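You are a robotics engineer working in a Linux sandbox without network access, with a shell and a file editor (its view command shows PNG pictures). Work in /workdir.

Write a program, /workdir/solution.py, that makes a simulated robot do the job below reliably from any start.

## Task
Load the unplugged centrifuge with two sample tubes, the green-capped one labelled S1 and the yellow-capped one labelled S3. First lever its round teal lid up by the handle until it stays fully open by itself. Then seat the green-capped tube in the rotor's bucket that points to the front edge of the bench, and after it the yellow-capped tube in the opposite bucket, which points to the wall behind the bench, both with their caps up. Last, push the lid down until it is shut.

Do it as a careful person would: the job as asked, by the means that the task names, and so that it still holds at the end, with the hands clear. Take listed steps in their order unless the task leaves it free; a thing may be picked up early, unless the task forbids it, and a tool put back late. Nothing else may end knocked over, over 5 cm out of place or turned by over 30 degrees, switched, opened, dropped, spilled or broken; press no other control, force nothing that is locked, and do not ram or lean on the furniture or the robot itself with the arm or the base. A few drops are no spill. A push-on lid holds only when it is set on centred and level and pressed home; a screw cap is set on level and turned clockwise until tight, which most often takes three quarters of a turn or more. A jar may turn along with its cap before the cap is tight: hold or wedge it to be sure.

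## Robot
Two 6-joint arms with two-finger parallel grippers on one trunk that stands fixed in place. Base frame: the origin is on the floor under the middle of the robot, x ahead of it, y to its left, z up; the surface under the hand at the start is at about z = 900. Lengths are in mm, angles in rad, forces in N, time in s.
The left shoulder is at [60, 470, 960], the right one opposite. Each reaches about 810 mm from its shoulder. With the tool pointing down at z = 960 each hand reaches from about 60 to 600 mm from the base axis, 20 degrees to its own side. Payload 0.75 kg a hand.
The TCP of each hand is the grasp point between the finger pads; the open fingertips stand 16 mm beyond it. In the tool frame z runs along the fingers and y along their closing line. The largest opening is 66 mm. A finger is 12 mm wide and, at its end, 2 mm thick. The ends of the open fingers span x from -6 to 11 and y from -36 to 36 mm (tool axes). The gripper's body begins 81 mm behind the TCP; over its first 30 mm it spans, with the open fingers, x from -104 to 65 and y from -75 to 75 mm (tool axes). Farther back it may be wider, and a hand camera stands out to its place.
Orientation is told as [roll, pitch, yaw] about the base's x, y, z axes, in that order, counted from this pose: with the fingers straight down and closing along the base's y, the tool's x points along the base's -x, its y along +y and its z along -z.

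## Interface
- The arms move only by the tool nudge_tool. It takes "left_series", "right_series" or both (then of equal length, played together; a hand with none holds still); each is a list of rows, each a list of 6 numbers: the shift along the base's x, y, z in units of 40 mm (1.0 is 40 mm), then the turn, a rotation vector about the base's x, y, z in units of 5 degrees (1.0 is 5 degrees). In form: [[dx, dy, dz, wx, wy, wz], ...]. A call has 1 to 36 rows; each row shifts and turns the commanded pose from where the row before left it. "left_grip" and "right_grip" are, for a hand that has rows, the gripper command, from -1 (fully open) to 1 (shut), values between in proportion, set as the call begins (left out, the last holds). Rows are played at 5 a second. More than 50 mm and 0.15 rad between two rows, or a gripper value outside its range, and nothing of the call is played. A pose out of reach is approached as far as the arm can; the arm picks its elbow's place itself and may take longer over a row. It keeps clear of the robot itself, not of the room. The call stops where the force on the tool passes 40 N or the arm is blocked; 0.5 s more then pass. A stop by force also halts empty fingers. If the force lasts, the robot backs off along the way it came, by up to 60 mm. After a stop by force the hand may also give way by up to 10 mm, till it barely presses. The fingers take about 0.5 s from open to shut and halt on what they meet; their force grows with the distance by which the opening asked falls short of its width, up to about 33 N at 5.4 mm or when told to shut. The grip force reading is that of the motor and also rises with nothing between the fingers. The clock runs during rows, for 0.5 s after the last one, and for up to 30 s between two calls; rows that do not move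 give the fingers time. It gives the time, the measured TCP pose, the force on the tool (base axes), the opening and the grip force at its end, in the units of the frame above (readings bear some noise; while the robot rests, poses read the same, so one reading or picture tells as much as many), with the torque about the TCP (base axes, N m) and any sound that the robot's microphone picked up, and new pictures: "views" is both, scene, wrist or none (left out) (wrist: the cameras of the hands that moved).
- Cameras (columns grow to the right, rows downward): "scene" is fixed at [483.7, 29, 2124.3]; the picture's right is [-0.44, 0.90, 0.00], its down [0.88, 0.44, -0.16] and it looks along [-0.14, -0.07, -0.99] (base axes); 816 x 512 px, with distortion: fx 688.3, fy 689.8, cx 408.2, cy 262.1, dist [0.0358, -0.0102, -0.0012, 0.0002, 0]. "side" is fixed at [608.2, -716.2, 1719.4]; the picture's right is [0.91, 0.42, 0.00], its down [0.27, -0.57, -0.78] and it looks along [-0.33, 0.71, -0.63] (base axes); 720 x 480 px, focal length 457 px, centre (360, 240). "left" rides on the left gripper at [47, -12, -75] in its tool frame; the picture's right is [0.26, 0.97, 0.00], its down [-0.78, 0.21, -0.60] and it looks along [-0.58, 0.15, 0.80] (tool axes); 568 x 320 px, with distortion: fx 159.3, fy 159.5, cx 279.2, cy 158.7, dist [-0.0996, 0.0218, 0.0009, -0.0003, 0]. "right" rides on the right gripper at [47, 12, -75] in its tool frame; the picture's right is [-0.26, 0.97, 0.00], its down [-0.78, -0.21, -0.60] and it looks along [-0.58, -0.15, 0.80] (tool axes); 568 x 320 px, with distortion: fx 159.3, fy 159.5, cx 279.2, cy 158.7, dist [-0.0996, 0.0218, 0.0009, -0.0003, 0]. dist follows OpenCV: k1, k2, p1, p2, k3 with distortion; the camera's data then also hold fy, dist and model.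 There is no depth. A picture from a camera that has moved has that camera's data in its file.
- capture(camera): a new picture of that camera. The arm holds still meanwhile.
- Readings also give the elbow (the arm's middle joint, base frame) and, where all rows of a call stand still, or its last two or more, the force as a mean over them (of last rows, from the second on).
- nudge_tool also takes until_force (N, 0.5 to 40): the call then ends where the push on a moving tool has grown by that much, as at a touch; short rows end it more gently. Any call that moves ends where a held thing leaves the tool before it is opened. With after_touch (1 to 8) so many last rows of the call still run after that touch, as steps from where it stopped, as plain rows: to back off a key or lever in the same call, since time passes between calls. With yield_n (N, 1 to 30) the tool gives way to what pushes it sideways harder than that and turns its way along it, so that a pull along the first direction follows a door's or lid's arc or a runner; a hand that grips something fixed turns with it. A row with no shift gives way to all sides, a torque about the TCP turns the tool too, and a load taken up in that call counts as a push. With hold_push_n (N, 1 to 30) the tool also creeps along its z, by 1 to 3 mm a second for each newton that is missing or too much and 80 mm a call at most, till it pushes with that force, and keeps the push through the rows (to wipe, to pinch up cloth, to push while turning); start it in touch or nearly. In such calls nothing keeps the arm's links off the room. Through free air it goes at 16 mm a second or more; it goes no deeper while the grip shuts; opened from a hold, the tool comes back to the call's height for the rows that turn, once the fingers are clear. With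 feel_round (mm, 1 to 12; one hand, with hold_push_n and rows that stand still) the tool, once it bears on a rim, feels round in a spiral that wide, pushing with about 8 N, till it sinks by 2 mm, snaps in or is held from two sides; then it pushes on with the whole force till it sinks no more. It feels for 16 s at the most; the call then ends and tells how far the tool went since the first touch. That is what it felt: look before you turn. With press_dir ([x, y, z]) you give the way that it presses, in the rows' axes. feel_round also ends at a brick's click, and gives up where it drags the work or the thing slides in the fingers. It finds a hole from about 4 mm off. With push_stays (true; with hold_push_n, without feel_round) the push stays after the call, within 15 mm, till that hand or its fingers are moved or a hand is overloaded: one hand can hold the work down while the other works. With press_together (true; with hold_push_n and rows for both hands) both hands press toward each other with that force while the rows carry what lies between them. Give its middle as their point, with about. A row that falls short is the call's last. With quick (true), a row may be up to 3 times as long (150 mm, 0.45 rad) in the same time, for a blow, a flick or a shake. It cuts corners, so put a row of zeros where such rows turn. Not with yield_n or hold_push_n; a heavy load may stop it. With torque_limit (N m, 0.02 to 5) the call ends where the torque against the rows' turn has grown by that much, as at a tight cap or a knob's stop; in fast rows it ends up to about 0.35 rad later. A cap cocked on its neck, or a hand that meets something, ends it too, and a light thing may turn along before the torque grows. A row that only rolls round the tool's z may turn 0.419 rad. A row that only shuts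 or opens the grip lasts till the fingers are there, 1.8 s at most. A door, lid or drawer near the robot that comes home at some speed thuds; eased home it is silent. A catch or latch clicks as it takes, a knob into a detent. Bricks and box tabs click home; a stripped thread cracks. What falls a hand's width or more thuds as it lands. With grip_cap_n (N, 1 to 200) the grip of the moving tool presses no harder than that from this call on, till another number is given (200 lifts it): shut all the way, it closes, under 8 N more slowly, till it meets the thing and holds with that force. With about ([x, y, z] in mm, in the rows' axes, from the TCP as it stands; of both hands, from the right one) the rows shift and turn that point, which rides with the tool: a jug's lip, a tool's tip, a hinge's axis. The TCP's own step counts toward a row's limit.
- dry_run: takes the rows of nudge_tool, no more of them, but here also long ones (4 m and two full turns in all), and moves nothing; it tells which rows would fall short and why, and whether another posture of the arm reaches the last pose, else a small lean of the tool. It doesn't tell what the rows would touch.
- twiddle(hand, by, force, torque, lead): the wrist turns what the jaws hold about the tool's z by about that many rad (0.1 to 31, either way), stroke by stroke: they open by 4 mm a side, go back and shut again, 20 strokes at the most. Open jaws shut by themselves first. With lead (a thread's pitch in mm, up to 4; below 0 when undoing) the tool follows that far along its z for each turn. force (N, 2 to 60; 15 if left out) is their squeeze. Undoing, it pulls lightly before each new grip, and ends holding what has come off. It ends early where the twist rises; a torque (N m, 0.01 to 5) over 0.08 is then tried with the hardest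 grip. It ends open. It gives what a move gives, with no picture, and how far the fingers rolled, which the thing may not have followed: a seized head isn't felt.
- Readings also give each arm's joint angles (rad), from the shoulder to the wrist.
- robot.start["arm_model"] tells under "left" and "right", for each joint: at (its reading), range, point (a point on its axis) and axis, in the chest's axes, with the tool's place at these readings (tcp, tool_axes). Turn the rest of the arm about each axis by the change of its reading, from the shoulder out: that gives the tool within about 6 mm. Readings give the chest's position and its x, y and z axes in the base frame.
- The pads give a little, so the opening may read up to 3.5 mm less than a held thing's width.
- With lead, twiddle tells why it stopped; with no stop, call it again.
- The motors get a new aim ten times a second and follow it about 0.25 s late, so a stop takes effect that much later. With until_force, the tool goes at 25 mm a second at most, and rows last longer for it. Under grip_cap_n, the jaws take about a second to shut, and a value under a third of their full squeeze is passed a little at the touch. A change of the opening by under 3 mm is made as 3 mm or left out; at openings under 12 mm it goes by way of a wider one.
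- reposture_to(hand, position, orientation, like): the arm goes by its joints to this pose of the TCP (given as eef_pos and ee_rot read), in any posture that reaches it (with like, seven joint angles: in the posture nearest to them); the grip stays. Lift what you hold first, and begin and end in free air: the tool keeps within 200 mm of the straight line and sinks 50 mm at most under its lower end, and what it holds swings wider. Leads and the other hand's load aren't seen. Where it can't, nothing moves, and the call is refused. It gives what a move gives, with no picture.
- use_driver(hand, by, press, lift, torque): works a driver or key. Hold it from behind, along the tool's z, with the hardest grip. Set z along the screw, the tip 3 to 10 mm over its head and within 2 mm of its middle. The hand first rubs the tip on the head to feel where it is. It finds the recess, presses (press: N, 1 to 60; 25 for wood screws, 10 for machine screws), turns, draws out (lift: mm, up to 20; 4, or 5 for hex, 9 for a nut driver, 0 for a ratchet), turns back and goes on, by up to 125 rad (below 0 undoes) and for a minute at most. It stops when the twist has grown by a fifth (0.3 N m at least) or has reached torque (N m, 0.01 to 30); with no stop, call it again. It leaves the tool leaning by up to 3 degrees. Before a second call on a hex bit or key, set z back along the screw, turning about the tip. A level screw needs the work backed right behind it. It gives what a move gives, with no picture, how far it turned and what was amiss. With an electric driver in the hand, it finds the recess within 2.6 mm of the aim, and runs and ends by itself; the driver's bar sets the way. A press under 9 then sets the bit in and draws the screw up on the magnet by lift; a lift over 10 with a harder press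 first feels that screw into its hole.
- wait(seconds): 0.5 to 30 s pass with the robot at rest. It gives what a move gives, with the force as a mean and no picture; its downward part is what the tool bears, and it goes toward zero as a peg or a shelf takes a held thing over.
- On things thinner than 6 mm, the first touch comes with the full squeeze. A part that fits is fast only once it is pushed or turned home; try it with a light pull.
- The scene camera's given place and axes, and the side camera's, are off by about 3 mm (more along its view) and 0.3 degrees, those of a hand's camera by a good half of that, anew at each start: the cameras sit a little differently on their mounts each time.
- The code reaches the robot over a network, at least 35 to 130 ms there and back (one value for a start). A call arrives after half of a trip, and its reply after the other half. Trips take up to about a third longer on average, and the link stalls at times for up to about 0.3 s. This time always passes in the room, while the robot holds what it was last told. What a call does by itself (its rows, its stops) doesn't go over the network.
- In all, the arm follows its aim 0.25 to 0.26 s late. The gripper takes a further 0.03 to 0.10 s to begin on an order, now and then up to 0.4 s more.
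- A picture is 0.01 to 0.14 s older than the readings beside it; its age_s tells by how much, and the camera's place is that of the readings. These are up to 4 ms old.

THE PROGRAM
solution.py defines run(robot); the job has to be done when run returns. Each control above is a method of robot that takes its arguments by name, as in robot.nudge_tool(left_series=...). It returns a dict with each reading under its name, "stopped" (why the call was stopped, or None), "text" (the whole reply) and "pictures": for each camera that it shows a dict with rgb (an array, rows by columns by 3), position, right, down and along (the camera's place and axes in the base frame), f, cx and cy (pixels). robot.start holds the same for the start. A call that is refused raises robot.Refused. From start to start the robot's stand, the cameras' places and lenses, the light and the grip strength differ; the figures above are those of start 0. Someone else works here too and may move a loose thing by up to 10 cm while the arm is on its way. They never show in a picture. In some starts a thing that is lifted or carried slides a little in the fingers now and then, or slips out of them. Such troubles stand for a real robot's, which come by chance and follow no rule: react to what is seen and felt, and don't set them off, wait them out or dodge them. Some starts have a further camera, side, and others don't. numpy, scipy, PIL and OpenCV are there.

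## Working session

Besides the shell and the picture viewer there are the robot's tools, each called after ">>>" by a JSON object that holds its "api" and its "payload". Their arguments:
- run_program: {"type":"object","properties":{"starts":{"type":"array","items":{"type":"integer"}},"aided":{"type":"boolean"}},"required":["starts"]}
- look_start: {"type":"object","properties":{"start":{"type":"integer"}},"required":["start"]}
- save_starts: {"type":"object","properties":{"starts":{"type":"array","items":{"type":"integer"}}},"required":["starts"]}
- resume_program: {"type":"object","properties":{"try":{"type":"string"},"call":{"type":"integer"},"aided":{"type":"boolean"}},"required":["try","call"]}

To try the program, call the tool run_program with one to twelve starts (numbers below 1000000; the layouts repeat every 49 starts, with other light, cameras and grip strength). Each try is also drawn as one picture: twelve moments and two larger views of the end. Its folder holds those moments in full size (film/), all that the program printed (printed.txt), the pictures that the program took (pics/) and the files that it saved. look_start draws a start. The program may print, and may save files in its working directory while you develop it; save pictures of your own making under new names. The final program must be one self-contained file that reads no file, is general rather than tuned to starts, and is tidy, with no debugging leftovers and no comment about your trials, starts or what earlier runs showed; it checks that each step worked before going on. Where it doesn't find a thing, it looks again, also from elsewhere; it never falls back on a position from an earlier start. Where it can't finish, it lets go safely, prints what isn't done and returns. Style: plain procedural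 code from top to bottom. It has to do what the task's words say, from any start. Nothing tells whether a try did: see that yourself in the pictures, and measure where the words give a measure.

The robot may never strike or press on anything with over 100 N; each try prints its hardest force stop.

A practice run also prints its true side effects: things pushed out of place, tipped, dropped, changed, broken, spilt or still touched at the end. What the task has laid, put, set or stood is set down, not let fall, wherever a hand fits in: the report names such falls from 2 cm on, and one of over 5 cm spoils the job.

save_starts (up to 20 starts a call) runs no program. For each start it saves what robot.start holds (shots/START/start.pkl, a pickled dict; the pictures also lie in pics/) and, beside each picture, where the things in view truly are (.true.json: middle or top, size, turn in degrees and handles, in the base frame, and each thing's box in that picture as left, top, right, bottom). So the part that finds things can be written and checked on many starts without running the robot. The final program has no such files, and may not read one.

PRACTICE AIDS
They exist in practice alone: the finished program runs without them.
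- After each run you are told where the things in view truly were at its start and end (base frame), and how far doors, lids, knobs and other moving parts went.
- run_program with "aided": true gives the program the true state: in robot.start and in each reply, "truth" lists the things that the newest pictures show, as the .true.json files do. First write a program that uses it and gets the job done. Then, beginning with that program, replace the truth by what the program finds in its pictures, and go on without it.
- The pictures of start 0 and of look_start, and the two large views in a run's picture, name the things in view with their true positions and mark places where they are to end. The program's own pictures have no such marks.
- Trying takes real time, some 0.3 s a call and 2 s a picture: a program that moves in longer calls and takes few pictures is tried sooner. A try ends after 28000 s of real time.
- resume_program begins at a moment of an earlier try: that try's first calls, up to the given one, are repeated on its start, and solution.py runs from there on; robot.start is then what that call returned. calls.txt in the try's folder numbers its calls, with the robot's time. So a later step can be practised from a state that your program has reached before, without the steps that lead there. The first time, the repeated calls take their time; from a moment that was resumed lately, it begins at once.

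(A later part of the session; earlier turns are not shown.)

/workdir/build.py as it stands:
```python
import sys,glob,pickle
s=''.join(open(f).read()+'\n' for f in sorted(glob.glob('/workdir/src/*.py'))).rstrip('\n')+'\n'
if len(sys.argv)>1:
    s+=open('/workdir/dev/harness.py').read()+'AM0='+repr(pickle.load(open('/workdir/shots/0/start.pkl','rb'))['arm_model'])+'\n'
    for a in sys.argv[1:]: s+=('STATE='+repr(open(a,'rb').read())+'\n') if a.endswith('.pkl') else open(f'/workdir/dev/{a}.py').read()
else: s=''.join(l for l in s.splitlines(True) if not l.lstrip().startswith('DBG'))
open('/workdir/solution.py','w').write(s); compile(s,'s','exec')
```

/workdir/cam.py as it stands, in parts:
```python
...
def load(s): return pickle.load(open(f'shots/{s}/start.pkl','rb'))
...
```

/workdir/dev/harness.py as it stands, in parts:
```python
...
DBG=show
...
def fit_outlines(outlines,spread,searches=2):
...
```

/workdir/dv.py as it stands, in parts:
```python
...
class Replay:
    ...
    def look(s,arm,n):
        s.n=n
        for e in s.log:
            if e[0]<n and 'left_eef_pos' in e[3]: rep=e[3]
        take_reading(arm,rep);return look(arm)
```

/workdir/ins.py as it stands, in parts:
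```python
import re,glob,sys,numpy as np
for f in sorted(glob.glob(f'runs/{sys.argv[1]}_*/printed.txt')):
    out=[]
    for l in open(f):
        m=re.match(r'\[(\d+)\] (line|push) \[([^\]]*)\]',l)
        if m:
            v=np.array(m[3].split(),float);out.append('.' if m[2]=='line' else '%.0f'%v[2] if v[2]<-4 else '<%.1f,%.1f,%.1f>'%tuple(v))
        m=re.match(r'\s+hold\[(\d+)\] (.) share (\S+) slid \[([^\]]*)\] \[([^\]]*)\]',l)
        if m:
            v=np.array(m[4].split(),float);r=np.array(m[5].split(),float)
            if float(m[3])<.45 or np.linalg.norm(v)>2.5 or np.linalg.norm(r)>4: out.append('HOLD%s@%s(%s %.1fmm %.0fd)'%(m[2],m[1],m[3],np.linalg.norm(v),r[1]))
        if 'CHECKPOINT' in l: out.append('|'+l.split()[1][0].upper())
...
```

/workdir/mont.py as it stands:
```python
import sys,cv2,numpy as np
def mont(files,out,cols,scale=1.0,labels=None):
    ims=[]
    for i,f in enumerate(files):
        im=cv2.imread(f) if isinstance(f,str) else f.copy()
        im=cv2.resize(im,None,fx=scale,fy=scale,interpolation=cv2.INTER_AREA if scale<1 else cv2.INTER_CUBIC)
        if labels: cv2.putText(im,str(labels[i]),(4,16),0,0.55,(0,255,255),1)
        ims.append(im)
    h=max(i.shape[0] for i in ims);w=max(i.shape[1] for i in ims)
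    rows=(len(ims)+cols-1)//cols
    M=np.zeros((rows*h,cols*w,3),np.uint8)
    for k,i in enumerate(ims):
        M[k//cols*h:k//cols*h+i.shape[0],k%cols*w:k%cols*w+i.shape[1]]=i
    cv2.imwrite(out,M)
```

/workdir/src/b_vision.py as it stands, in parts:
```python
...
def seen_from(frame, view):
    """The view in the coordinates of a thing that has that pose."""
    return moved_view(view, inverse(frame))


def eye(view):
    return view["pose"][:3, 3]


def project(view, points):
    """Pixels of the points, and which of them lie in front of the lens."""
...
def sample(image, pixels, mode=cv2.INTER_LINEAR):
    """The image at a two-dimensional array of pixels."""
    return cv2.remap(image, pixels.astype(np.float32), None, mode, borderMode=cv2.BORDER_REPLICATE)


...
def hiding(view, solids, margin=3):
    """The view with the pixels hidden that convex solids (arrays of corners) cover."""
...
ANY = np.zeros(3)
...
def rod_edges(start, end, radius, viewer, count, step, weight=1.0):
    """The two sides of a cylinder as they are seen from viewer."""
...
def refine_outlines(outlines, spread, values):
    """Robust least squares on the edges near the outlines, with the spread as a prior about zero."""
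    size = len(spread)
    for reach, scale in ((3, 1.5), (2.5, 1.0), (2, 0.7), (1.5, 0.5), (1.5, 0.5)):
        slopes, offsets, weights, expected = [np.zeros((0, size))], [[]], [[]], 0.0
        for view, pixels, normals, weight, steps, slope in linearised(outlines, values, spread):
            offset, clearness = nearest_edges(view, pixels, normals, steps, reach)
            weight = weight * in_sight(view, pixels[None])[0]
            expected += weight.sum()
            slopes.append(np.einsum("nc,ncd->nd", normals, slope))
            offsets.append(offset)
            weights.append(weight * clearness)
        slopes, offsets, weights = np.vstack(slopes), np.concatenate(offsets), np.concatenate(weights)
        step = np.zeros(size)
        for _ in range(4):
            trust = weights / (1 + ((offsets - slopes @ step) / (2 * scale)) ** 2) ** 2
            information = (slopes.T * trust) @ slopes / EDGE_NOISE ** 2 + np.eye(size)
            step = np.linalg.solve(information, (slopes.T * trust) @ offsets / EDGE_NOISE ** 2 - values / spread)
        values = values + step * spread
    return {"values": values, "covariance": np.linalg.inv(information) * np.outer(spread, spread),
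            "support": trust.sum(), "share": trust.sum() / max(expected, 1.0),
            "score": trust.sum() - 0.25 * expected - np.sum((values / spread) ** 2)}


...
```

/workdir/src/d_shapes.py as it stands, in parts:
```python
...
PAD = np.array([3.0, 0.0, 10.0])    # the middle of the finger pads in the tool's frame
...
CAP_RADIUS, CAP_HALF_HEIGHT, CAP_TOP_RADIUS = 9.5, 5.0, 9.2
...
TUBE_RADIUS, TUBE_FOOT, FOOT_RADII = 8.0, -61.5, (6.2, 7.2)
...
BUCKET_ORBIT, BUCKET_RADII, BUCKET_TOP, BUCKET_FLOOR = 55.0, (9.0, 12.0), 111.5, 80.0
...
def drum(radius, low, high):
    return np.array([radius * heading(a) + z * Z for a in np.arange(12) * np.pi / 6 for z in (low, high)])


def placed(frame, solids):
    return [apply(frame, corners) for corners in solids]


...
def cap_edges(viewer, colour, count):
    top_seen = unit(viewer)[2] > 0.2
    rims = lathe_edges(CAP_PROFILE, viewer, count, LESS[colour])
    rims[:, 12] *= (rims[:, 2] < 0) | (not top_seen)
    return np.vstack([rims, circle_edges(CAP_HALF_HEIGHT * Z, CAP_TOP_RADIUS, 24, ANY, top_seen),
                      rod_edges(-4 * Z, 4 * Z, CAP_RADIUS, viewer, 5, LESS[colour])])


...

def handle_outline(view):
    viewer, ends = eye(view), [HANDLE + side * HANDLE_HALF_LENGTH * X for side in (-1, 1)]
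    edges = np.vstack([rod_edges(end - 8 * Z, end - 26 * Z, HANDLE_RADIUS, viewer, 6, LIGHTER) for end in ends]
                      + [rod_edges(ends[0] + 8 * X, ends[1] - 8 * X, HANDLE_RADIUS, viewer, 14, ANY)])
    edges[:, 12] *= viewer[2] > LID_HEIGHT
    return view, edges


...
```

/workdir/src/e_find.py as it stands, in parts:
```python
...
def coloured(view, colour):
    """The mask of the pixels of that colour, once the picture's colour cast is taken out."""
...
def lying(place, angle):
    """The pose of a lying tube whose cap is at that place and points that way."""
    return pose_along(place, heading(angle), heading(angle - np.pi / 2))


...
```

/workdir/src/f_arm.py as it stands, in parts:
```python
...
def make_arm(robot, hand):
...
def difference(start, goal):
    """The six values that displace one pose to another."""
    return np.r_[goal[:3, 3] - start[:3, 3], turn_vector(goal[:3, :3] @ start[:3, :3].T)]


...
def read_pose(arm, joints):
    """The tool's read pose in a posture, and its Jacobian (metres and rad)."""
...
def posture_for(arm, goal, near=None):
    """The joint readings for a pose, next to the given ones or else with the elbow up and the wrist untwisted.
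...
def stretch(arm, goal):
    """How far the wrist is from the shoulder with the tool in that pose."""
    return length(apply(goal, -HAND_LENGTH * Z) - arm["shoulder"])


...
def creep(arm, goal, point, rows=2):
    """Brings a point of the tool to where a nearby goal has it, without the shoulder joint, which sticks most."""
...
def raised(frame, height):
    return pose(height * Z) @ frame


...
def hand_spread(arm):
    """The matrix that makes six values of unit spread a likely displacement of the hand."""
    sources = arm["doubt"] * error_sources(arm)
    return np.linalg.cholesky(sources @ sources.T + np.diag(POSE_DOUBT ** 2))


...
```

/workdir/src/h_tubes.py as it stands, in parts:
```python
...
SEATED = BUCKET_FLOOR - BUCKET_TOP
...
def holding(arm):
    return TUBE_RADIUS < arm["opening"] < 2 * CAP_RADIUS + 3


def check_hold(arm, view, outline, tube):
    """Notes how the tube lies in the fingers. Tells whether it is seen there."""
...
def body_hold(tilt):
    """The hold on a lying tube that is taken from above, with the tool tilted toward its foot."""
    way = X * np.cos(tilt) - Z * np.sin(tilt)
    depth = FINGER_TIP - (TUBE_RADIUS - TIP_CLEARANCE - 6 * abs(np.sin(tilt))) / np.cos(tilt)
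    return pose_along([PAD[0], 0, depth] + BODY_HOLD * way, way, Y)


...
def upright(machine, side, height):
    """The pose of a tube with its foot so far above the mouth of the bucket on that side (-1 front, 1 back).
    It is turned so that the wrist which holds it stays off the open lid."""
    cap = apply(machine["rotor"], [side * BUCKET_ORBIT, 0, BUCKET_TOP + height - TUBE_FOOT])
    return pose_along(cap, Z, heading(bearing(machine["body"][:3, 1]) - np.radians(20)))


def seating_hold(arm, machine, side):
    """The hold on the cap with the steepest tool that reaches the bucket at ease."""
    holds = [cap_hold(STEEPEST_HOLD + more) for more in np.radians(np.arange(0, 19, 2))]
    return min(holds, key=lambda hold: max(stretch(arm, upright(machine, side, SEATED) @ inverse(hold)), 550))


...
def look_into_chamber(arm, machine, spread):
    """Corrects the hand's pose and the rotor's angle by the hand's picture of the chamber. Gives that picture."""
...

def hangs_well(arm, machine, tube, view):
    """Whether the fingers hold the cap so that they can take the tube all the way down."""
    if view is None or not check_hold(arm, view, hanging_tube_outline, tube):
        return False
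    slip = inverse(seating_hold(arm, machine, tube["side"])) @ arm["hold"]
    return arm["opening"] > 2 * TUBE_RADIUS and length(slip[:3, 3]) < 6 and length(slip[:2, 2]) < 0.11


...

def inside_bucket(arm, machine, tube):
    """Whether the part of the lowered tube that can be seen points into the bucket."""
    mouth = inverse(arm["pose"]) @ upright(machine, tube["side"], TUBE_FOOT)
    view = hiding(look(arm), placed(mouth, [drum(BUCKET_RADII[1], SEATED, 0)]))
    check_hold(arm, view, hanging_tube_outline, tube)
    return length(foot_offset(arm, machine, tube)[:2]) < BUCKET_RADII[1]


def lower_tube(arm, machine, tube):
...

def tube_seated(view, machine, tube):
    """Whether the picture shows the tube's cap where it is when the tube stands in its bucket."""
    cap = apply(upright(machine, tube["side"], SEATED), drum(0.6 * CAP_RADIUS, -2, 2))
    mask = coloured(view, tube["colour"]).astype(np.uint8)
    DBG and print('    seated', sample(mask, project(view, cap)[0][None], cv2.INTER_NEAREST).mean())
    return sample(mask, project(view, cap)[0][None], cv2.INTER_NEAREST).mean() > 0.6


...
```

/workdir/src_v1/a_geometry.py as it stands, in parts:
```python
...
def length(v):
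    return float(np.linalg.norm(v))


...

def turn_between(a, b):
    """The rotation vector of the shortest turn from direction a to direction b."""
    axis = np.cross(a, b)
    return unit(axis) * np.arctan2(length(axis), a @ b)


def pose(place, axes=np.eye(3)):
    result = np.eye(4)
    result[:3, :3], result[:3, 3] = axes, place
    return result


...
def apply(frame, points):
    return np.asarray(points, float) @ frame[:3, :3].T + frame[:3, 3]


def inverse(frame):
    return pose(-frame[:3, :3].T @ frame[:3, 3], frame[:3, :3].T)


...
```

```bash
cd /workdir && python - <<'E'
def sub(p,a,b):
    s=open(p).read();assert s.count(a)==1,(p,a,s.count(a));open(p,'w').write(s.replace(a,b))
def func(p,name,new):
    import re
    s=open(p).read();a=s.index('def '+name+'(');m=re.search(r'\n\n\n(?=\S)',s[a:]);b=a+m.start()+1 if m else len(s)
    open(p,'w').write(s[:a]+new.lstrip('\n')+s[b:] if new else s[:a]+s[b+2:])
open('ed.py','w').write('''import re
def sub(p,a,b):
    s=open(p).read();assert s.count(a)==1,(p,a,s.count(a));open(p,'w').write(s.replace(a,b))
def func(p,name,new):
    s=open(p).read();a=s.index('def '+name+'(');m=re.search(r'\\n\\n\\n(?=\\S)',s[a:]);b=a+m.start()+1 if m else len(s)
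    open(p,'w').write(s[:a]+new.lstrip('\\n')+s[b:] if new else s[:a]+s[b+2:])
''')
H='src/h_tubes.py'
func(H,'hangs_well','''
def hangs_well(arm, machine, tube, view, looks=2):
    """Whether the fingers hold the cap so that they can take the tube all the way down. In doubt it looks again."""
    if view is not None and check_hold(arm, view, hanging_tube_outline, tube):
        slip = inverse(seating_hold(arm, machine, tube["side"])) @ arm["hold"]
        if arm["opening"] > 2 * TUBE_RADIUS and length(slip[:3, 3]) < 6 and length(slip[:2, 2]) < 0.11:
            return True
    if looks == 1 or not holding(arm):
        return False
    creep(arm, raised(arm["pose"], 8), PAD)
    return hangs_well(arm, machine, tube, look_into_chamber(arm, machine, hand_spread(arm)), looks - 1)
''')
func(H,'inside_bucket','''
def inside_bucket(arm, machine, tube):
    """Whether the lowered tube is seen to pass through the bucket's mouth."""
    mouth = inverse(arm["pose"]) @ upright(machine, tube["side"], TUBE_FOOT)
    view = hiding(look(arm), placed(mouth, [drum(BUCKET_RADII[1], SEATED, 0)]))
    seen = check_hold(arm, view, hanging_tube_outline, tube)
    return seen and length((inverse(arm["hold"]) @ mouth)[:2, 3]) < BUCKET_RADII[1]
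''')
func(H,'tube_seated','''
def tube_seated(view, machine, tube):
    return shows_standing_tube(view, tube["colour"], upright(machine, tube["side"], SEATED))
''')
sub('src/d_shapes.py','def handle_outline(view):','''def standing_tube_outline(view, colour):
    """The part of a tube that stands out of a bucket."""
    viewer = eye(view)
    return view, np.vstack([cap_edges(viewer, colour, 24), rod_edges(-8 * Z, -28 * Z, TUBE_RADIUS, viewer, 6, ANY)])


def handle_outline(view):''')
open('src/e_find.py','a').write('''

def shows_standing_tube(view, colour, place):
    """Whether the picture has both the outline and the colour of a tube's cap close to that pose."""
    fit = fit_outlines(lambda shift: [standing_tube_outline(seen_from(pose(shift) @ place, view), colour)], [3] * 3)
    cap = project(view, apply(place, drum(0.8 * CAP_RADIUS, -CAP_HALF_HEIGHT, 0)) + fit["values"])[0]
    tinted = sample(coloured(view, colour).astype(np.uint8), cap[None], cv2.INTER_NEAREST).mean()
    DBG and print('    seated %.2f %.2f' % (fit["share"], tinted), fit["values"])
    return fit["share"] > 0.35 and tinted > 0.15 and length(fit["values"]) < 8
''')
func('src/a_geometry.py','turn_between','')
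sub('src/b_vision.py','''    return {"values": values, "covariance": np.linalg.inv(information) * np.outer(spread, spread),
            "support": trust.sum(), "share": trust.sum() / max(expected, 1.0),''','''    return {"values": values, "support": trust.sum(), "share": trust.sum() / max(expected, 1.0),''')
E
grep -n "turn_between\|covariance" src/*.py dev/harness.py; cat > x43.py <<'E'
from dv import *
np.set_printoptions(precision=1,suppress=True,linewidth=200);DBG=1
import builtins
def print(*a): builtins.print(*a,end=';')
for a in pickle.load(open('r23.pkl','rb')):
  if a['name']=='tube_seated':
    view,machine,tube=a['args'];view['rgb']=view['rgb'].astype('float32');assert tube_seated(view,machine,tube)
E
python x43.py | tr -s ' ' | sed 's/seated//g'; python build.py full; cat ins.py
```

```text
import re,glob,sys,numpy as np
for f in sorted(glob.glob(f'runs/{sys.argv[1]}_*/printed.txt')):
    out=[]
    for l in open(f):
        m=re.match(r'\[(\d+)\] (line|push) \[([^\]]*)\]',l)
        if m:
            v=np.array(m[3].split(),float);out.append('.' if m[2]=='line' else '%.0f'%v[2] if v[2]<-4 else '<%.1f,%.1f,%.1f>'%tuple(v))
        m=re.match(r'\s+hold\[(\d+)\] (.) share (\S+) slid \[([^\]]*)\] \[([^\]]*)\]',l)
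        if m:
            v=np.array(m[4].split(),float);r=np.array(m[5].split(),float)
            if float(m[3])<.45 or np.linalg.norm(v)>2.5 or np.linalg.norm(r)>4: out.append('HOLD%s@%s(%s %.1fmm %.0fd)'%(m[2],m[1],m[3],np.linalg.norm(v),r[1]))
        if 'CHECKPOINT' in l: out.append('|'+l.split()[1][0].upper())
        if 'miss' in l: out.append('m')
        if 'taken back' in l: out.append('BACK')
        if 'seated ' in l and 'Done' not in l: out.append('S%.1f'%float(l.split()[1]))
        if 'stopped' in l: out.append('!'+re.search(r'\[(\d+)\]',l)[1]+('' if 'force' in l else l[l.index('stopped'):][:90]))
        if 'Not done' in l or 'Error' in l or 'Stopped' in l: out.append(l.strip())
    print(f.split('/')[1][9:],' '.join(out).replace('. .','..').replace('m m','mm'))Traceback (most recent call last):
  File "/workdir/x43.py", line 7, in <module>
    view,machine,tube=a['args'];view['rgb']=view['rgb'].astype('float32');assert tube_seated(view,machine,tube)
                                                                                 ~~~~~~~~~~~^^^^^^^^^^^^^^^^^^^
  File "/workdir/src/h_tubes.py", line 287, in tube_seated
    return shows_standing_tube(view, tube["colour"], upright(machine, tube["side"], SEATED))
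  File "/workdir/src/e_find.py", line 170, in shows_standing_tube
    DBG and print('    seated %.2f %.2f' % (fit["share"], tinted), fit["values"])
    ^^^
NameError: name 'DBG' is not defined
```

```bash
cd /workdir && sed -i '2s/^$/DBG=0/' dv.py && cat > x43.py <<'E'
from dv import *
import dv;dv.DBG=1
np.set_printoptions(precision=1,suppress=True,linewidth=200)
for a in pickle.load(open('r23.pkl','rb')):
  if a['name']=='tube_seated':
    view,machine,tube=a['args'];view['rgb']=view['rgb'].astype('float32')
    if not tube_seated(view,machine,tube): print('x FAIL FAIL')
E
python x43.py | awk '{printf "%s/%s ",$2,$3}'; python build.py full
```

```text
0.53/0.54 0.61/0.96 0.66/0.62 0.72/1.00 0.53/0.54 0.56/1.00 0.70/0.79 0.67/1.00 0.52/0.58 0.64/1.00 0.74/0.58 0.66/1.00 0.48/0.50 0.69/1.00 0.68/0.67 0.73/1.00 0.51/0.71 0.67/1.00 0.69/0.67 0.55/1.00 0.51/0.54 0.61/0.92 0.74/0.83 0.76/1.00 0.54/0.50 0.40/0.33 0.50/0.58 0.60/0.96 0.70/0.71 0.73/1.00 
```

>>> {"api": "run_program", "payload": {"starts": [55,1000,5001,77777,123456,314159,654321,999983]}}

```text
start 55: the program ran to its end; ended at 298 s after 157 calls; force stops 0; side effects: none; picture: runs/030_start55/film.png
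truly, at the start (base frame, mm): centrifuge lid middle [440.0, 51.0, 1063.0], turned to -0.0 degrees (shut 0.0, open 100.0); sample tube middle [422.0, -200.0, 938.0], turned -90.0 degrees; sample tube middle [422.0, -320.0, 938.0], turned -90.0 degrees; notebook cover middle [390.0, 500.0, 912.0], turned to -0.0 degrees (shut 0.0, open 175.0); notebook middle [390.0, 500.0, 905.0], turned -90.0 degrees; tube cap middle [393.0, -320.0, 938.0], turned -90.0 degrees; bench centrifuge cord middle [457.0, 328.0, 911.0]; tube stand middle [440.0, -260.0, 915.0], turned -90.0 degrees; marker pen middle [550.0, 500.0, 909.0], turned -90.0 degrees; tube cap middle [393.0, -200.0, 938.0], turned -90.0 degrees
truly, at the end (base frame, mm): centrifuge lid middle [440.0, 51.0, 1063.0], turned to -0.0 degrees (shut 0.0, open 100.0); sample tube middle [385.0, 52.0, 1012.0], turned -110.0 degrees; left centrifuge bucket top [385.0, 51.0, 980.0], turned -1.0 degrees; sample tube middle [495.0, 49.0, 1012.0], turned -123.0 degrees; notebook cover middle [390.0, 500.0, 912.0], turned to -0.0 degrees (shut 0.0, open 175.0); notebook middle [390.0, 500.0, 905.0], turned -90.0 degrees; tube stand middle [439.0, -261.0, 915.0], turned -90.0 degrees; bench centrifuge cord middle [457.0, 328.0, 911.0]; marker pen middle [550.0, 500.0, 909.0], turned -90.0 degrees
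truly, parts that move: centrifuge lid turns from 0 (shut) to 100 (open) degrees: -0 at the start, -0 to 100 on the way, -0 at the end; notebook cover turns from 0 (shut) to 175 (open) degrees: -0 at the start, -0 to -0 on the way, -0 at the end; centrifuge rotor turns from 0 (shut) to 360 (open) degrees: -0 at the start, -1.3 to 0.2 on the way, -1.2 at the end; centrifuge mains switch turns from -12 (shut) to 12 (open) degrees: -12 at the start, -12 to -12 on the way, -12 at the end; lid lock bolt slides from 0 (shut) to 20 (open) mm: -0 at the start, -0 to -0 on the way, -0 at the end; centrifuge start button slides from 0 (shut) to 3 (open) mm: -0 at the start, -0 to -0 on the way, -0 at the end; centrifuge stop button slides from 0 (shut) to 3 (open) mm: -0 at the start, -0 to -0 on the way, -0 at the end

start 1000: the program ran to its end; ended at 315 s after 175 calls; force stops 0; side effects: none; picture: runs/030_start1000/film.png
truly, at the start (base frame, mm): centrifuge lid middle [540.0, 51.0, 1063.0], turned to -0.0 degrees (shut 0.0, open 100.0); sample tube middle [522.0, -200.0, 938.0], turned -90.0 degrees; sample tube middle [522.0, -320.0, 938.0], turned -90.0 degrees; notebook cover middle [490.0, 500.0, 912.0], turned to -0.0 degrees (shut 0.0, open 175.0); notebook middle [490.0, 500.0, 905.0], turned -90.0 degrees; tube cap middle [493.0, -320.0, 938.0], turned -90.0 degrees; bench centrifuge cord middle [557.0, 328.0, 911.0]; tube cap middle [493.0, -200.0, 938.0], turned -90.0 degrees; tube stand middle [540.0, -260.0, 915.0], turned -90.0 degrees; marker pen middle [650.0, 500.0, 909.0], turned -90.0 degrees
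truly, at the end (base frame, mm): centrifuge lid middle [540.0, 51.0, 1063.0], turned to -0.0 degrees (shut 0.0, open 100.0); sample tube middle [484.0, 51.0, 1012.0], turned -112.0 degrees; left centrifuge bucket top [485.0, 50.0, 980.0], turned 0.0 degrees; sample tube middle [595.0, 49.0, 1012.0], turned -131.0 degrees; notebook cover middle [490.0, 500.0, 912.0], turned to -0.0 degrees (shut 0.0, open 175.0); notebook middle [490.0, 500.0, 905.0], turned -90.0 degrees; tube stand middle [540.0, -260.0, 915.0], turned -90.0 degrees; bench centrifuge cord middle [557.0, 328.0, 911.0]
truly, parts that move: centrifuge lid turns from 0 (shut) to 100 (open) degrees: -0 at the start, -0 to 99.9 on the way, -0 at the end; notebook cover turns from 0 (shut) to 175 (open) degrees: -0 at the start, -0 to -0 on the way, -0 at the end; centrifuge rotor turns from 0 (shut) to 360 (open) degrees: -0 at the start, -0.6 to 0.1 on the way, -0.5 at the end; centrifuge mains switch turns from -12 (shut) to 12 (open) degrees: -12 at the start, -12 to -12 on the way, -12 at the end; centrifuge start button slides from 0 (shut) to 3 (open) mm: -0 at the start, -0 to -0 on the way, -0 at the end; centrifuge stop button slides from 0 (shut) to 3 (open) mm: -0 at the start, -0 to -0 on the way, -0 at the end

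start 5001: the program ran to its end; ended at 302 s after 160 calls; force stops 0; side effects: none; picture: runs/030_start5001/film.png
truly, at the start (base frame, mm): centrifuge lid middle [440.0, 51.0, 1063.0], turned to -0.0 degrees (shut 0.0, open 100.0); sample tube middle [422.0, -200.0, 938.0], turned -90.0 degrees; left centrifuge bucket top [385.0, 50.0, 980.0], turned 0.0 degrees; sample tube middle [422.0, -320.0, 938.0], turned -90.0 degrees; notebook cover middle [390.0, 500.0, 912.0], turned to -0.0 degrees (shut 0.0, open 175.0); notebook middle [390.0, 500.0, 905.0], turned -90.0 degrees; tube cap middle [393.0, -320.0, 938.0], turned -90.0 degrees; bench centrifuge cord middle [457.0, 328.0, 911.0]; tube stand middle [440.0, -260.0, 915.0], turned -90.0 degrees; marker pen middle [550.0, 500.0, 909.0], turned -90.0 degrees; tube cap middle [393.0, -200.0, 938.0], turned -90.0 degrees
truly, at the end (base frame, mm): centrifuge lid middle [440.0, 51.0, 1063.0], turned to -0.0 degrees (shut 0.0, open 100.0); sample tube middle [384.0, 51.0, 1012.0], turned -124.0 degrees; left centrifuge bucket top [385.0, 50.0, 980.0], turned 0.0 degrees; sample tube middle [496.0, 51.0, 1012.0], turned -121.0 degrees; notebook cover middle [390.0, 500.0, 912.0], turned to -0.0 degrees (shut 0.0, open 175.0); notebook middle [390.0, 500.0, 905.0], turned -90.0 degrees; tube stand middle [440.0, -262.0, 915.0], turned -90.0 degrees; bench centrifuge cord middle [457.0, 328.0, 911.0]; marker pen middle [550.0, 500.0, 909.0], turned -90.0 degrees
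truly, parts that move: centrifuge lid turns from 0 (shut) to 100 (open) degrees: -0 at the start, -0 to 100 on the way, -0 at the end; notebook cover turns from 0 (shut) to 175 (open) degrees: -0 at the start, -0 to -0 on the way, -0 at the end; centrifuge rotor turns from 0 (shut) to 360 (open) degrees: -0 at the start, -0.2 to 0.1 on the way, -0.2 at the end; centrifuge start button slides from 0 (shut) to 3 (open) mm: -0 at the start, -0 to -0 on the way, -0 at the end; centrifuge stop button slides from 0 (shut) to 3 (open) mm: -0 at the start, -0 to -0 on the way, -0 at the end; centrifuge mains switch turns from -12 (shut) to 12 (open) degrees: -12 at the start, -12 to -12 on the way, -12 at the end; lid lock bolt slides from 0 (shut) to 20 (open) mm: -0 at the start, -0 to -0 on the way, -0 at the end

start 77777: the program ran to its end; ended at 333 s after 185 calls; force stops 0; side effects: none; picture: runs/030_start77777/film.png
truly, at the start (base frame, mm): centrifuge lid middle [540.0, 51.0, 1063.0], turned to -0.0 degrees (shut 0.0, open 100.0); sample tube middle [522.0, -200.0, 938.0], turned -90.0 degrees; left centrifuge bucket top [485.0, 50.0, 980.0], turned 0.0 degrees; sample tube middle [522.0, -320.0, 938.0], turned -90.0 degrees; notebook cover middle [490.0, 500.0, 912.0], turned to -0.0 degrees (shut 0.0, open 175.0); notebook middle [490.0, 500.0, 905.0], turned -90.0 degrees; tube cap middle [493.0, -320.0, 938.0], turned -90.0 degrees; bench centrifuge cord middle [557.0, 328.0, 911.0]; tube cap middle [493.0, -200.0, 938.0], turned -90.0 degrees; tube stand middle [540.0, -260.0, 915.0], turned -90.0 degrees; marker pen middle [650.0, 500.0, 909.0], turned -90.0 degrees
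truly, at the end (base frame, mm): centrifuge lid middle [540.0, 51.0, 1063.0], turned to -0.0 degrees (shut 0.0, open 100.0); sample tube middle [485.0, 47.0, 1012.0], turned -122.0 degrees; left centrifuge bucket top [485.0, 47.0, 980.0], turned 3.0 degrees; sample tube middle [595.0, 53.0, 1012.0], turned -124.0 degrees; notebook cover middle [490.0, 500.0, 912.0], turned to -0.0 degrees (shut 0.0, open 175.0); notebook middle [490.0, 500.0, 905.0], turned -90.0 degrees; tube stand middle [539.0, -260.0, 915.0], turned -90.0 degrees; bench centrifuge cord middle [557.0, 328.0, 911.0]
truly, parts that move: centrifuge lid turns from 0 (shut) to 100 (open) degrees: -0 at the start, -0 to 100 on the way, -0 at the end; notebook cover turns from 0 (shut) to 175 (open) degrees: -0 at the start, -0 to -0 on the way, -0 at the end; centrifuge rotor turns from 0 (shut) to 360 (open) degrees: -0 at the start, -0 to 3.3 on the way, 3.3 at the end; centrifuge start button slides from 0 (shut) to 3 (open) mm: -0 at the start, -0 to -0 on the way, -0 at the end; centrifuge stop button slides from 0 (shut) to 3 (open) mm: -0 at the start, -0 to -0 on the way, -0 at the end; centrifuge mains switch turns from -12 (shut) to 12 (open) degrees: -12 at the start, -12 to -12 on the way, -12 at the end; lid lock bolt slides from 0 (shut) to 20 (open) mm: -0 at the start, -0 to -0 on the way, -0 at the end

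start 123456: the program ran to its end; ended at 307 s after 169 calls; force stops 0; side effects: none; picture: runs/030_start123456/film.png
truly, at the start (base frame, mm): centrifuge lid middle [440.0, 151.0, 1063.0], turned to -0.0 degrees (shut 0.0, open 100.0); sample tube middle [422.0, -100.0, 938.0], turned -90.0 degrees; sample tube middle [422.0, -220.0, 938.0], turned -90.0 degrees; notebook cover middle [390.0, 600.0, 912.0], turned to -0.0 degrees (shut 0.0, open 175.0); bench centrifuge cord middle [457.0, 428.0, 911.0]; notebook middle [390.0, 600.0, 905.0], turned -90.0 degrees; tube cap middle [393.0, -220.0, 938.0], turned -90.0 degrees; marker pen middle [550.0, 600.0, 909.0], turned -90.0 degrees; centrifuge rotor middle [440.0, 150.0, 994.0], turned to -0.0 degrees (shut 0.0, open 360.0); bench centrifuge middle [440.0, 152.0, 976.0], turned 0.0 degrees; gas manifold middle [622.0, -615.0, 994.0], turned -90.0 degrees; tube stand middle [440.0, -160.0, 915.0], turned -90.0 degrees; vial head middle [669.0, -583.0, 998.0], turned -90.0 degrees; vial head middle [661.0, -646.0, 1000.0], turned -90.0 degrees; tube cap middle [393.0, -100.0, 938.0], turned -90.0 degrees
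truly, at the end (base frame, mm): centrifuge lid middle [440.0, 151.0, 1063.0], turned to -0.0 degrees (shut 0.0, open 100.0); sample tube middle [385.0, 150.0, 1012.0], turned -108.0 degrees; sample tube middle [496.0, 150.0, 1012.0], turned -123.0 degrees; notebook cover middle [390.0, 600.0, 912.0], turned to -0.0 degrees (shut 0.0, open 175.0); bench centrifuge cord middle [457.0, 428.0, 911.0]; notebook middle [390.0, 600.0, 905.0], turned -90.0 degrees; tube cap middle [385.0, 150.0, 1042.0], turned -108.0 degrees; marker pen middle [550.0, 600.0, 909.0], turned -90.0 degrees; centrifuge rotor middle [440.0, 150.0, 994.0], turned to 0.5 degrees (shut 0.0, open 360.0); tube cap middle [496.0, 150.0, 1042.0], turned -123.0 degrees; gas manifold middle [622.0, -615.0, 994.0], turned -90.0 degrees; tube stand middle [440.0, -160.0, 915.0], turned -90.0 degrees; vial head middle [669.0, -583.0, 998.0], turned -90.0 degrees; bench centrifuge middle [440.0, 152.0, 976.0], turned 0.0 degrees; vial head middle [661.0, -646.0, 1000.0], turned -90.0 degrees
truly, parts that move: centrifuge lid turns from 0 (shut) to 100 (open) degrees: -0 at the start, -0 to 100 on the way, -0 at the end; notebook cover turns from 0 (shut) to 175 (open) degrees: -0 at the start, -0 to -0 on the way, -0 at the end; centrifuge rotor turns from 0 (shut) to 360 (open) degrees: -0 at the start, -0.3 to 0.5 on the way, 0.5 at the end; centrifuge start button slides from 0 (shut) to 3 (open) mm: -0 at the start, -0 to -0 on the way, -0 at the end; centrifuge stop button slides from 0 (shut) to 3 (open) mm: -0 at the start, -0 to -0 on the way, -0 at the end; centrifuge mains switch turns from -12 (shut) to 12 (open) degrees: -12 at the start, -12 to -12 on the way, -12 at the end; lid lock bolt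 slides from 0 (shut) to 20 (open) mm: -0 at the start, -0 to -0 on the way, -0 at the end

start 314159: the program ran to its end; ended at 308 s after 161 calls; force stops 0; side effects: none; picture: runs/030_start314159/film.png
truly, at the start (base frame, mm): centrifuge lid middle [540.0, 51.0, 1063.0], turned to -0.0 degrees (shut 0.0, open 100.0); sample tube middle [522.0, -200.0, 938.0], turned -90.0 degrees; sample tube middle [522.0, -320.0, 938.0], turned -90.0 degrees; notebook cover middle [490.0, 500.0, 912.0], turned to -0.0 degrees (shut 0.0, open 175.0); notebook middle [490.0, 500.0, 905.0], turned -90.0 degrees; tube cap middle [493.0, -320.0, 938.0], turned -90.0 degrees; bench centrifuge cord middle [557.0, 328.0, 911.0]; tube cap middle [493.0, -200.0, 938.0], turned -90.0 degrees; tube stand middle [540.0, -260.0, 915.0], turned -90.0 degrees; marker pen middle [650.0, 500.0, 909.0], turned -90.0 degrees
truly, at the end (base frame, mm): centrifuge lid middle [540.0, 51.0, 1063.0], turned to -0.0 degrees (shut 0.0, open 100.0); sample tube middle [485.0, 51.0, 1012.0], turned -108.0 degrees; left centrifuge bucket top [485.0, 50.0, 980.0], turned 0.0 degrees; sample tube middle [596.0, 50.0, 1012.0], turned -122.0 degrees; notebook cover middle [490.0, 500.0, 912.0], turned to -0.0 degrees (shut 0.0, open 175.0); notebook middle [490.0, 500.0, 905.0], turned -90.0 degrees; tube stand middle [540.0, -260.0, 915.0], turned -90.0 degrees; bench centrifuge cord middle [557.0, 328.0, 911.0]
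truly, parts that move: centrifuge lid turns from 0 (shut) to 100 (open) degrees: -0 at the start, -0 to 100 on the way, -0 at the end; notebook cover turns from 0 (shut) to 175 (open) degrees: -0 at the start, -0 to -0 on the way, -0 at the end; centrifuge rotor turns from 0 (shut) to 360 (open) degrees: -0 at the start, -0 to -0 on the way, 0 at the end; centrifuge start button slides from 0 (shut) to 3 (open) mm: -0 at the start, -0 to -0 on the way, -0 at the end; centrifuge stop button slides from 0 (shut) to 3 (open) mm: -0 at the start, -0 to -0 on the way, -0 at the end; centrifuge mains switch turns from -12 (shut) to 12 (open) degrees: -12 at the start, -12 to -12 on the way, -12 at the end

start 654321: the program ran to its end; ended at 324 s after 179 calls; force stops 0; side effects: none; picture: runs/030_start654321/film.png
truly, at the start (base frame, mm): centrifuge lid middle [540.0, 51.0, 1063.0], turned to -0.0 degrees (shut 0.0, open 100.0); sample tube middle [522.0, -200.0, 938.0], turned -90.0 degrees; sample tube middle [522.0, -320.0, 938.0], turned -90.0 degrees; notebook cover middle [490.0, 500.0, 912.0], turned to -0.0 degrees (shut 0.0, open 175.0); notebook middle [490.0, 500.0, 905.0], turned -90.0 degrees; tube cap middle [493.0, -320.0, 938.0], turned -90.0 degrees; bench centrifuge cord middle [557.0, 328.0, 911.0]; tube cap middle [493.0, -200.0, 938.0], turned -90.0 degrees; tube stand middle [540.0, -260.0, 915.0], turned -90.0 degrees; marker pen middle [650.0, 500.0, 909.0], turned -90.0 degrees
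truly, at the end (base frame, mm): centrifuge lid middle [540.0, 51.0, 1063.0], turned to -0.0 degrees (shut 0.0, open 100.0); sample tube middle [485.0, 50.0, 1012.0], turned -111.0 degrees; left centrifuge bucket top [485.0, 51.0, 980.0], turned -1.0 degrees; sample tube middle [595.0, 49.0, 1012.0], turned -111.0 degrees; notebook cover middle [490.0, 500.0, 912.0], turned to -0.0 degrees (shut 0.0, open 175.0); tube stand middle [540.0, -260.0, 915.0], turned -90.0 degrees; bench centrifuge cord middle [557.0, 328.0, 911.0]
truly, parts that move: centrifuge lid turns from 0 (shut) to 100 (open) degrees: -0 at the start, -0 to 99.3 on the way, -0 at the end; notebook cover turns from 0 (shut) to 175 (open) degrees: -0 at the start, -0 to -0 on the way, -0 at the end; centrifuge rotor turns from 0 (shut) to 360 (open) degrees: -0 at the start, -0.7 to -0 on the way, -0.7 at the end; centrifuge mains switch turns from -12 (shut) to 12 (open) degrees: -12 at the start, -12 to -12 on the way, -12 at the end; lid lock bolt slides from 0 (shut) to 20 (open) mm: -0 at the start, -0 to -0 on the way, -0 at the end; centrifuge start button slides from 0 (shut) to 3 (open) mm: -0 at the start, -0 to -0 on the way, -0 at the end; centrifuge stop button slides from 0 (shut) to 3 (open) mm: -0 at the start, -0 to -0 on the way, -0 at the end

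start 999983: the program ran to its end; ended at 303 s after 166 calls; force stops 0; side effects: none; picture: runs/030_start999983/film.png
truly, at the start (base frame, mm): centrifuge lid middle [540.0, 51.0, 1063.0], turned to -0.0 degrees (shut 0.0, open 100.0); sample tube middle [522.0, -200.0, 938.0], turned -90.0 degrees; left centrifuge bucket top [485.0, 50.0, 980.0], turned 0.0 degrees; sample tube middle [522.0, -320.0, 938.0], turned -90.0 degrees; notebook cover middle [490.0, 500.0, 912.0], turned to -0.0 degrees (shut 0.0, open 175.0); notebook middle [490.0, 500.0, 905.0], turned -90.0 degrees; tube cap middle [493.0, -320.0, 938.0], turned -90.0 degrees; bench centrifuge cord middle [557.0, 328.0, 911.0]; tube cap middle [493.0, -200.0, 938.0], turned -90.0 degrees; tube stand middle [540.0, -260.0, 915.0], turned -90.0 degrees; marker pen middle [650.0, 500.0, 909.0], turned -90.0 degrees
truly, at the end (base frame, mm): centrifuge lid middle [540.0, 51.0, 1063.0], turned to -0.0 degrees (shut 0.0, open 100.0); sample tube middle [484.0, 51.0, 1012.0], turned -108.0 degrees; left centrifuge bucket top [485.0, 50.0, 980.0], turned 0.0 degrees; sample tube middle [595.0, 50.0, 1012.0], turned -120.0 degrees; notebook cover middle [490.0, 500.0, 912.0], turned to -0.0 degrees (shut 0.0, open 175.0); notebook middle [490.0, 500.0, 905.0], turned -90.0 degrees; tube stand middle [540.0, -260.0, 915.0], turned -90.0 degrees; bench centrifuge cord middle [557.0, 328.0, 911.0]
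truly, parts that move: centrifuge lid turns from 0 (shut) to 100 (open) degrees: -0 at the start, -0 to 99.3 on the way, -0 at the end; notebook cover turns from 0 (shut) to 175 (open) degrees: -0 at the start, -0 to -0 on the way, -0 at the end; centrifuge rotor turns from 0 (shut) to 360 (open) degrees: -0 at the start, -0.5 to 0.5 on the way, -0.2 at the end; centrifuge mains switch turns from -12 (shut) to 12 (open) degrees: -12 at the start, -12 to -12 on the way, -12 at the end; lid lock bolt slides from 0 (shut) to 20 (open) mm: -0 at the start, -0 to -0 on the way, -0 at the end; centrifuge start button slides from 0 (shut) to 3 (open) mm: -0 at the start, -0 to -0 on the way, -0 at the end; centrifuge stop button slides from 0 (shut) to 3 (open) mm: -0 at the start, -0 to -0 on the way, -0 at the end
```

```bash
cd /workdir; python ins.py 030; grep -h "Done\|Not done" runs/030_*/printed.txt | sort | uniq -c; python build.py; cp solution.py good_030.py
```

```text
1000 |G mm mm mm .. -7 -16 -31 S0.5 S0.6 |Y mm mm m . -9 -18 -30 HOLDl@151(0.74 1.8mm -10d) S0.7 S0.6 |S
123456 |G mm mm .. -7 -19 -30 S0.5 S0.6 |Y mm mm . -10 -20 -28 S0.7 S0.7 |S
314159 |G mm m . -8 -16 -29 S0.5 S0.6 |Y HOLDr@105(0.59 3.0mm -4d) mm m .. -7 -22 -27 S0.7 S0.6 |S
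5001 |G HOLDr@49(0.39 2.2mm -3d) m HOLDr@52(0.44 2.1mm 3d) mm m . -9 -21 -29 S0.5 S0.7 |Y mm m .. -8 -17 -28 S0.6 S0.6 |S
55 |G mm m . -9 -23 -30 S0.5 S0.3 |Y mm m . -9 -16 -29 S0.7 S0.7 |S
654321 |G mm mm m . -5 -16 -26 -27 S0.5 S0.6 |Y mm mm mm . -6 -15 -25 -28 HOLDl@155(0.79 1.5mm -6d) S0.7 S0.6 |S
77777 |G HOLDr@48(0.52 3.1mm -2d) mm m .. <1.0,-0.7,0.9> .. . -9 -21 -29 S0.5 S0.7 |Y mm mm mm m . -5 -22 -24 HOLDl@161(0.63 1.2mm -8d) S0.6 S0.6 |S
999983 |G mm mm . -6 -18 -27 S0.5 S0.5 |Y HOLDr@111(0.61 2.6mm 0d) mm m . <-0.1,-0.0,-3.9> -16 -26 -30 S0.7 S0.7 |S
      8 Done: both tubes are seated and the lid is shut.
```

View /workdir/runs/030_start123456/film.png

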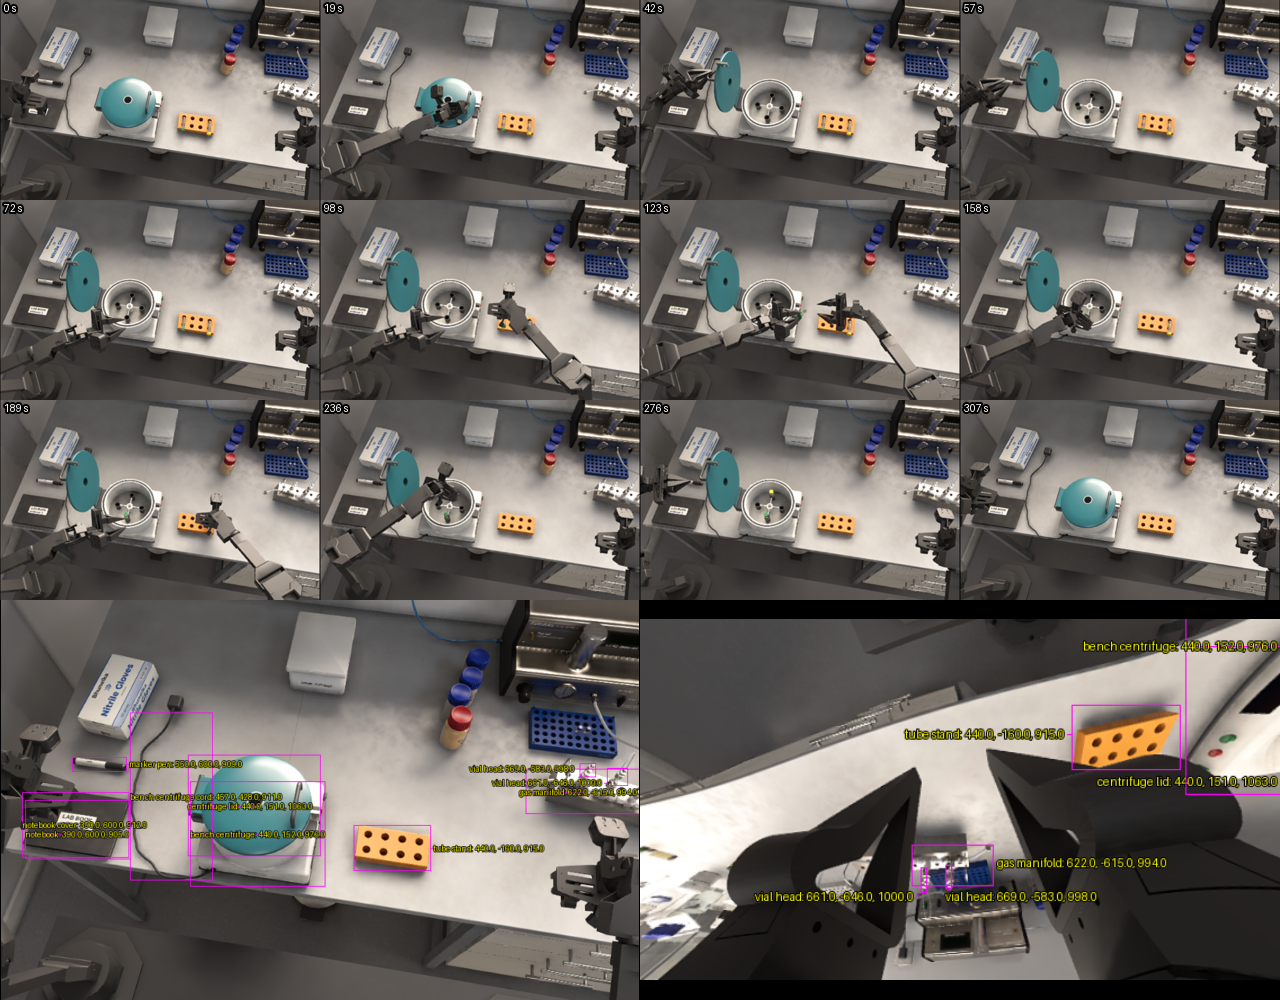

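```bash
cd /workdir && cat > x45.py <<'E'
from dv import *
np.set_printoptions(precision=2,suppress=True,linewidth=200)
R=Replay('030_start1000');A=make_arm(R,'right');print(A['range'].T,A['shoulder'])
for place in ([450,-150,908],[350,-300,908],[600,-350,908],[420,-40,908]):
    out=[]
    for ang in range(0,360,30):
        ly=lying(np.array(place,float),np.radians(ang))
        holds = [body_hold(tilt) for tilt in np.radians([12, 16, 20, 24, 28, 6, 0, -6, -12])]
        h=min(holds,key=lambda hold:max(stretch(A,ly@inverse(hold)),565));g=ly@inverse(h);q=posture_for(A,g);d=difference(read_pose(A,q)[0],g)
        out.append('%d:%.0f/%.1f%s'%(ang,stretch(A,g),q[5],'' if length(d[:3])<3 and length(d[3:])<.02 else ' X%.0f'%np.degrees(length(d[3:]))))
    print(place,*out)
E
python x45.py; cat col.py | head -50; python - <<'E'
import json
for t in json.load(open('/workdir/shots/4/pics/000_scene.true.json')) if 0 else []: print(t)
import glob
f=sorted(glob.glob('/workdir/shots/25/pics/*scene*true*'))[0];J=json.load(open(f))
for t in (J if isinstance(J,list) else J.get('things',J)): print({k:t[k] for k in t if k in('name','centre','size')})
E
```

```text
[[-3.05 -1.82  0.03 -3.05 -1.83 -3.05]
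 [ 3.05  1.22  3.11  3.05  2.2   3.05]] [  60.1 -470.   959.9]
[450, -150, 908] 0:526/-2.5 30:525/-3.0 60:526/2.8 90:526/2.3 120:528/1.8 150:529/1.3 180:530/0.7 210:531/0.2 240:531/-0.4 270:530/-0.9 300:528/-1.5 330:527/-2.0
[350, -300, 908] 0:368/-2.7 30:368/-3.1 X5 60:368/2.7 90:369/2.2 120:371/1.7 150:372/1.2 180:373/0.6 210:373/0.0 240:373/-0.6 270:372/-1.1 300:371/-1.7 330:369/-2.2
[600, -350, 908] 0:552/-2.9 30:553/2.8 60:560/2.3 90:565/1.7 120:561/1.4 150:555/0.8 180:563/0.2 210:563/-0.3 240:556/-0.9 270:564/-1.5 300:564/-1.8 330:558/-2.4
[420, -40, 908] 0:555/-2.2 30:560/-2.8 60:559/3.0 90:565/2.4 120:564/1.8 150:571/1.5 180:564/1.0 210:557/0.4 240:556/-0.2 270:561/-0.8 300:562/-1.4 330:574/-1.6
from dv import *
from scipy.spatial import cKDTree, ConvexHull
class RB: start=load(0)
ARM={h:make_arm(RB,h) for h in('left','right')}
rng=np.random.default_rng(0)
def surf(c,d=6):
    h=ConvexHull(c);P=[c]
    for s in h.simplices:
        a,b,e=c[s];n=int(np.linalg.norm(np.cross(b-a,e-a))/2/d/d)+1
        P.append(rng.dirichlet([.7]*3,n)@c[s])
    return np.vstack(P)
def handpts(h,o):
    sg=-1 if h=='left' else 1
    S=finger_solids(o)+[box((-22,-75,-110),(22,75,-81)),box((-28,-30,-215),(25,30,-110)),box((-104,-21,-125),(-60,21,-85)),box((-60,-21,-150),(-20,21,-115)),box((43,sg*4,-93),(65,sg*24,-76)),box((20,sg*4,-110),(50,sg*24,-90))]
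    return np.vstack([surf(s) for s in S])
HP={(h,o):handpts(h,o) for h in ARM for o in(16,40,66)}
def armpts(h,q,o=40):
    a=ARM[h];T=read_pose(a,q)[0];F=np.eye(4);P=[]
    for ax,p,an in zip(a['axes'],a['points'],q-a['home']):
        P.append(apply(F,p));F=F@motion(0,ax*an,p)
    return np.vstack([apply(T,HP[h,o]),apply(pose_along(P[2],P[4]-P[2],Y+.01*X),FORE)])
FORE=surf(drum(28,0,300),10)
LID=np.vstack([surf(drum(117.5,1057,1070),8),surf(box((-48,-93,1066),(48,-83,1106))),surf(box((-8,-128,1025),(8,-115,1066)))])
BODY=np.vstack([surf(box((-120,-136,900),(120,136,960)),10)]+[[r*heading(a)+z*Z for a in np.linspace(0,6.28,130)] for r in(100,116) for z in range(963,1054,6)]+[[108*heading(a)+1053*Z for a in np.linspace(0,6.28,130)]]+[surf(box((-44,110,1000),(44,145,1068)))]+[surf(drum(12,980,1012))+55*heading(k*np.pi/2) for k in range(4)])
def world(C,ang=100): return cKDTree(np.vstack([BODY,apply(motion(0,-X*np.radians(ang),np.array([0,134,1057.])),LID),surf(box((-53,-395,900),(40,-225,947)),8)])+C)
LAY={'A':(440,50,0),'B':(590,100,0),'C':(540,50,0),'D':(440,150,0)}
LAY={k:np.array(v,float) for k,v in LAY.items()}
WO={k:world(c) for k,c in LAY.items()}
def dist(t,p): return round(t.query(p,distance_upper_bound=99)[0].min().clip(0,99))
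def tool(p,az,t,roll=0):
    az,t,roll=np.radians([az,t,roll])
    return pose_along(p,heading(az)*np.sin(t)-Z*np.cos(t),heading(az+np.pi/2))@pose(0,turn(roll*Z))
def sols(h,G):
    a=ARM[h];out=[]
    for q4,q5,q6 in[(0,1,0),(0,1,2),(0,1,-2),(0,-1,0),(0,-1,2),(0,-1,-2)]:
        b=bearing(apply(G,-200*Z)-a['points'][1])*a['axes'][0][2]
        q=posture_for(a,G,[b,0,1.5,q4,q5,q6]);d=difference(read_pose(a,q)[0],G)
        if length(d[0])+200*length(d[1])<1 and not any(np.abs(q-o).max()<.05 for o in out): out.append(q)
    return sorted(out,key=lambda q:abs(q[3]))
{'name': 'centrifuge lid', 'centre': [440.0, 151.0, 1063.0]}
{'name': 'sample tube', 'centre': [422.0, -100.0, 938.0], 'size': [16.0, 16.0, 65.0]}
{'name': 'sample tube', 'centre': [422.0, -220.0, 938.0], 'size': [16.0, 16.0, 65.0]}
{'name': 'notebook cover', 'centre': [390.0, 600.0, 912.0]}
{'name': 'bench centrifuge cord', 'centre': [457.0, 428.0, 911.0]}
{'name': 'notebook', 'centre': [390.0, 600.0, 905.0], 'size': [210.0, 150.0, 11.0]}
{'name': 'tube cap', 'centre': [393.0, -220.0, 938.0], 'size': [19.0, 19.0, 10.0]}
{'name': 'marker pen', 'centre': [550.0, 600.0, 909.0], 'size': [135.0, 20.0, 18.0]}
{'name': 'centrifuge rotor', 'centre': [440.0, 150.0, 994.0]}
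{'name': 'bench centrifuge', 'centre': [440.0, 152.0, 976.0], 'size': [240.0, 272.0, 153.0]}
{'name': 'gas manifold', 'centre': [622.0, -615.0, 994.0], 'size': [318.0, 65.0, 93.0]}
{'name': 'tube stand', 'centre': [440.0, -160.0, 915.0], 'size': [170.0, 80.0, 30.0]}
{'name': 'vial head', 'centre': [669.0, -583.0, 998.0], 'size': [17.0, 18.0, 61.0]}
{'name': 'vial head', 'centre': [661.0, -646.0, 1000.0], 'size': [19.0, 17.0, 66.0]}
{'name': 'tube cap', 'centre': [393.0, -100.0, 938.0], 'size': [19.0, 19.0, 10.0]}
```

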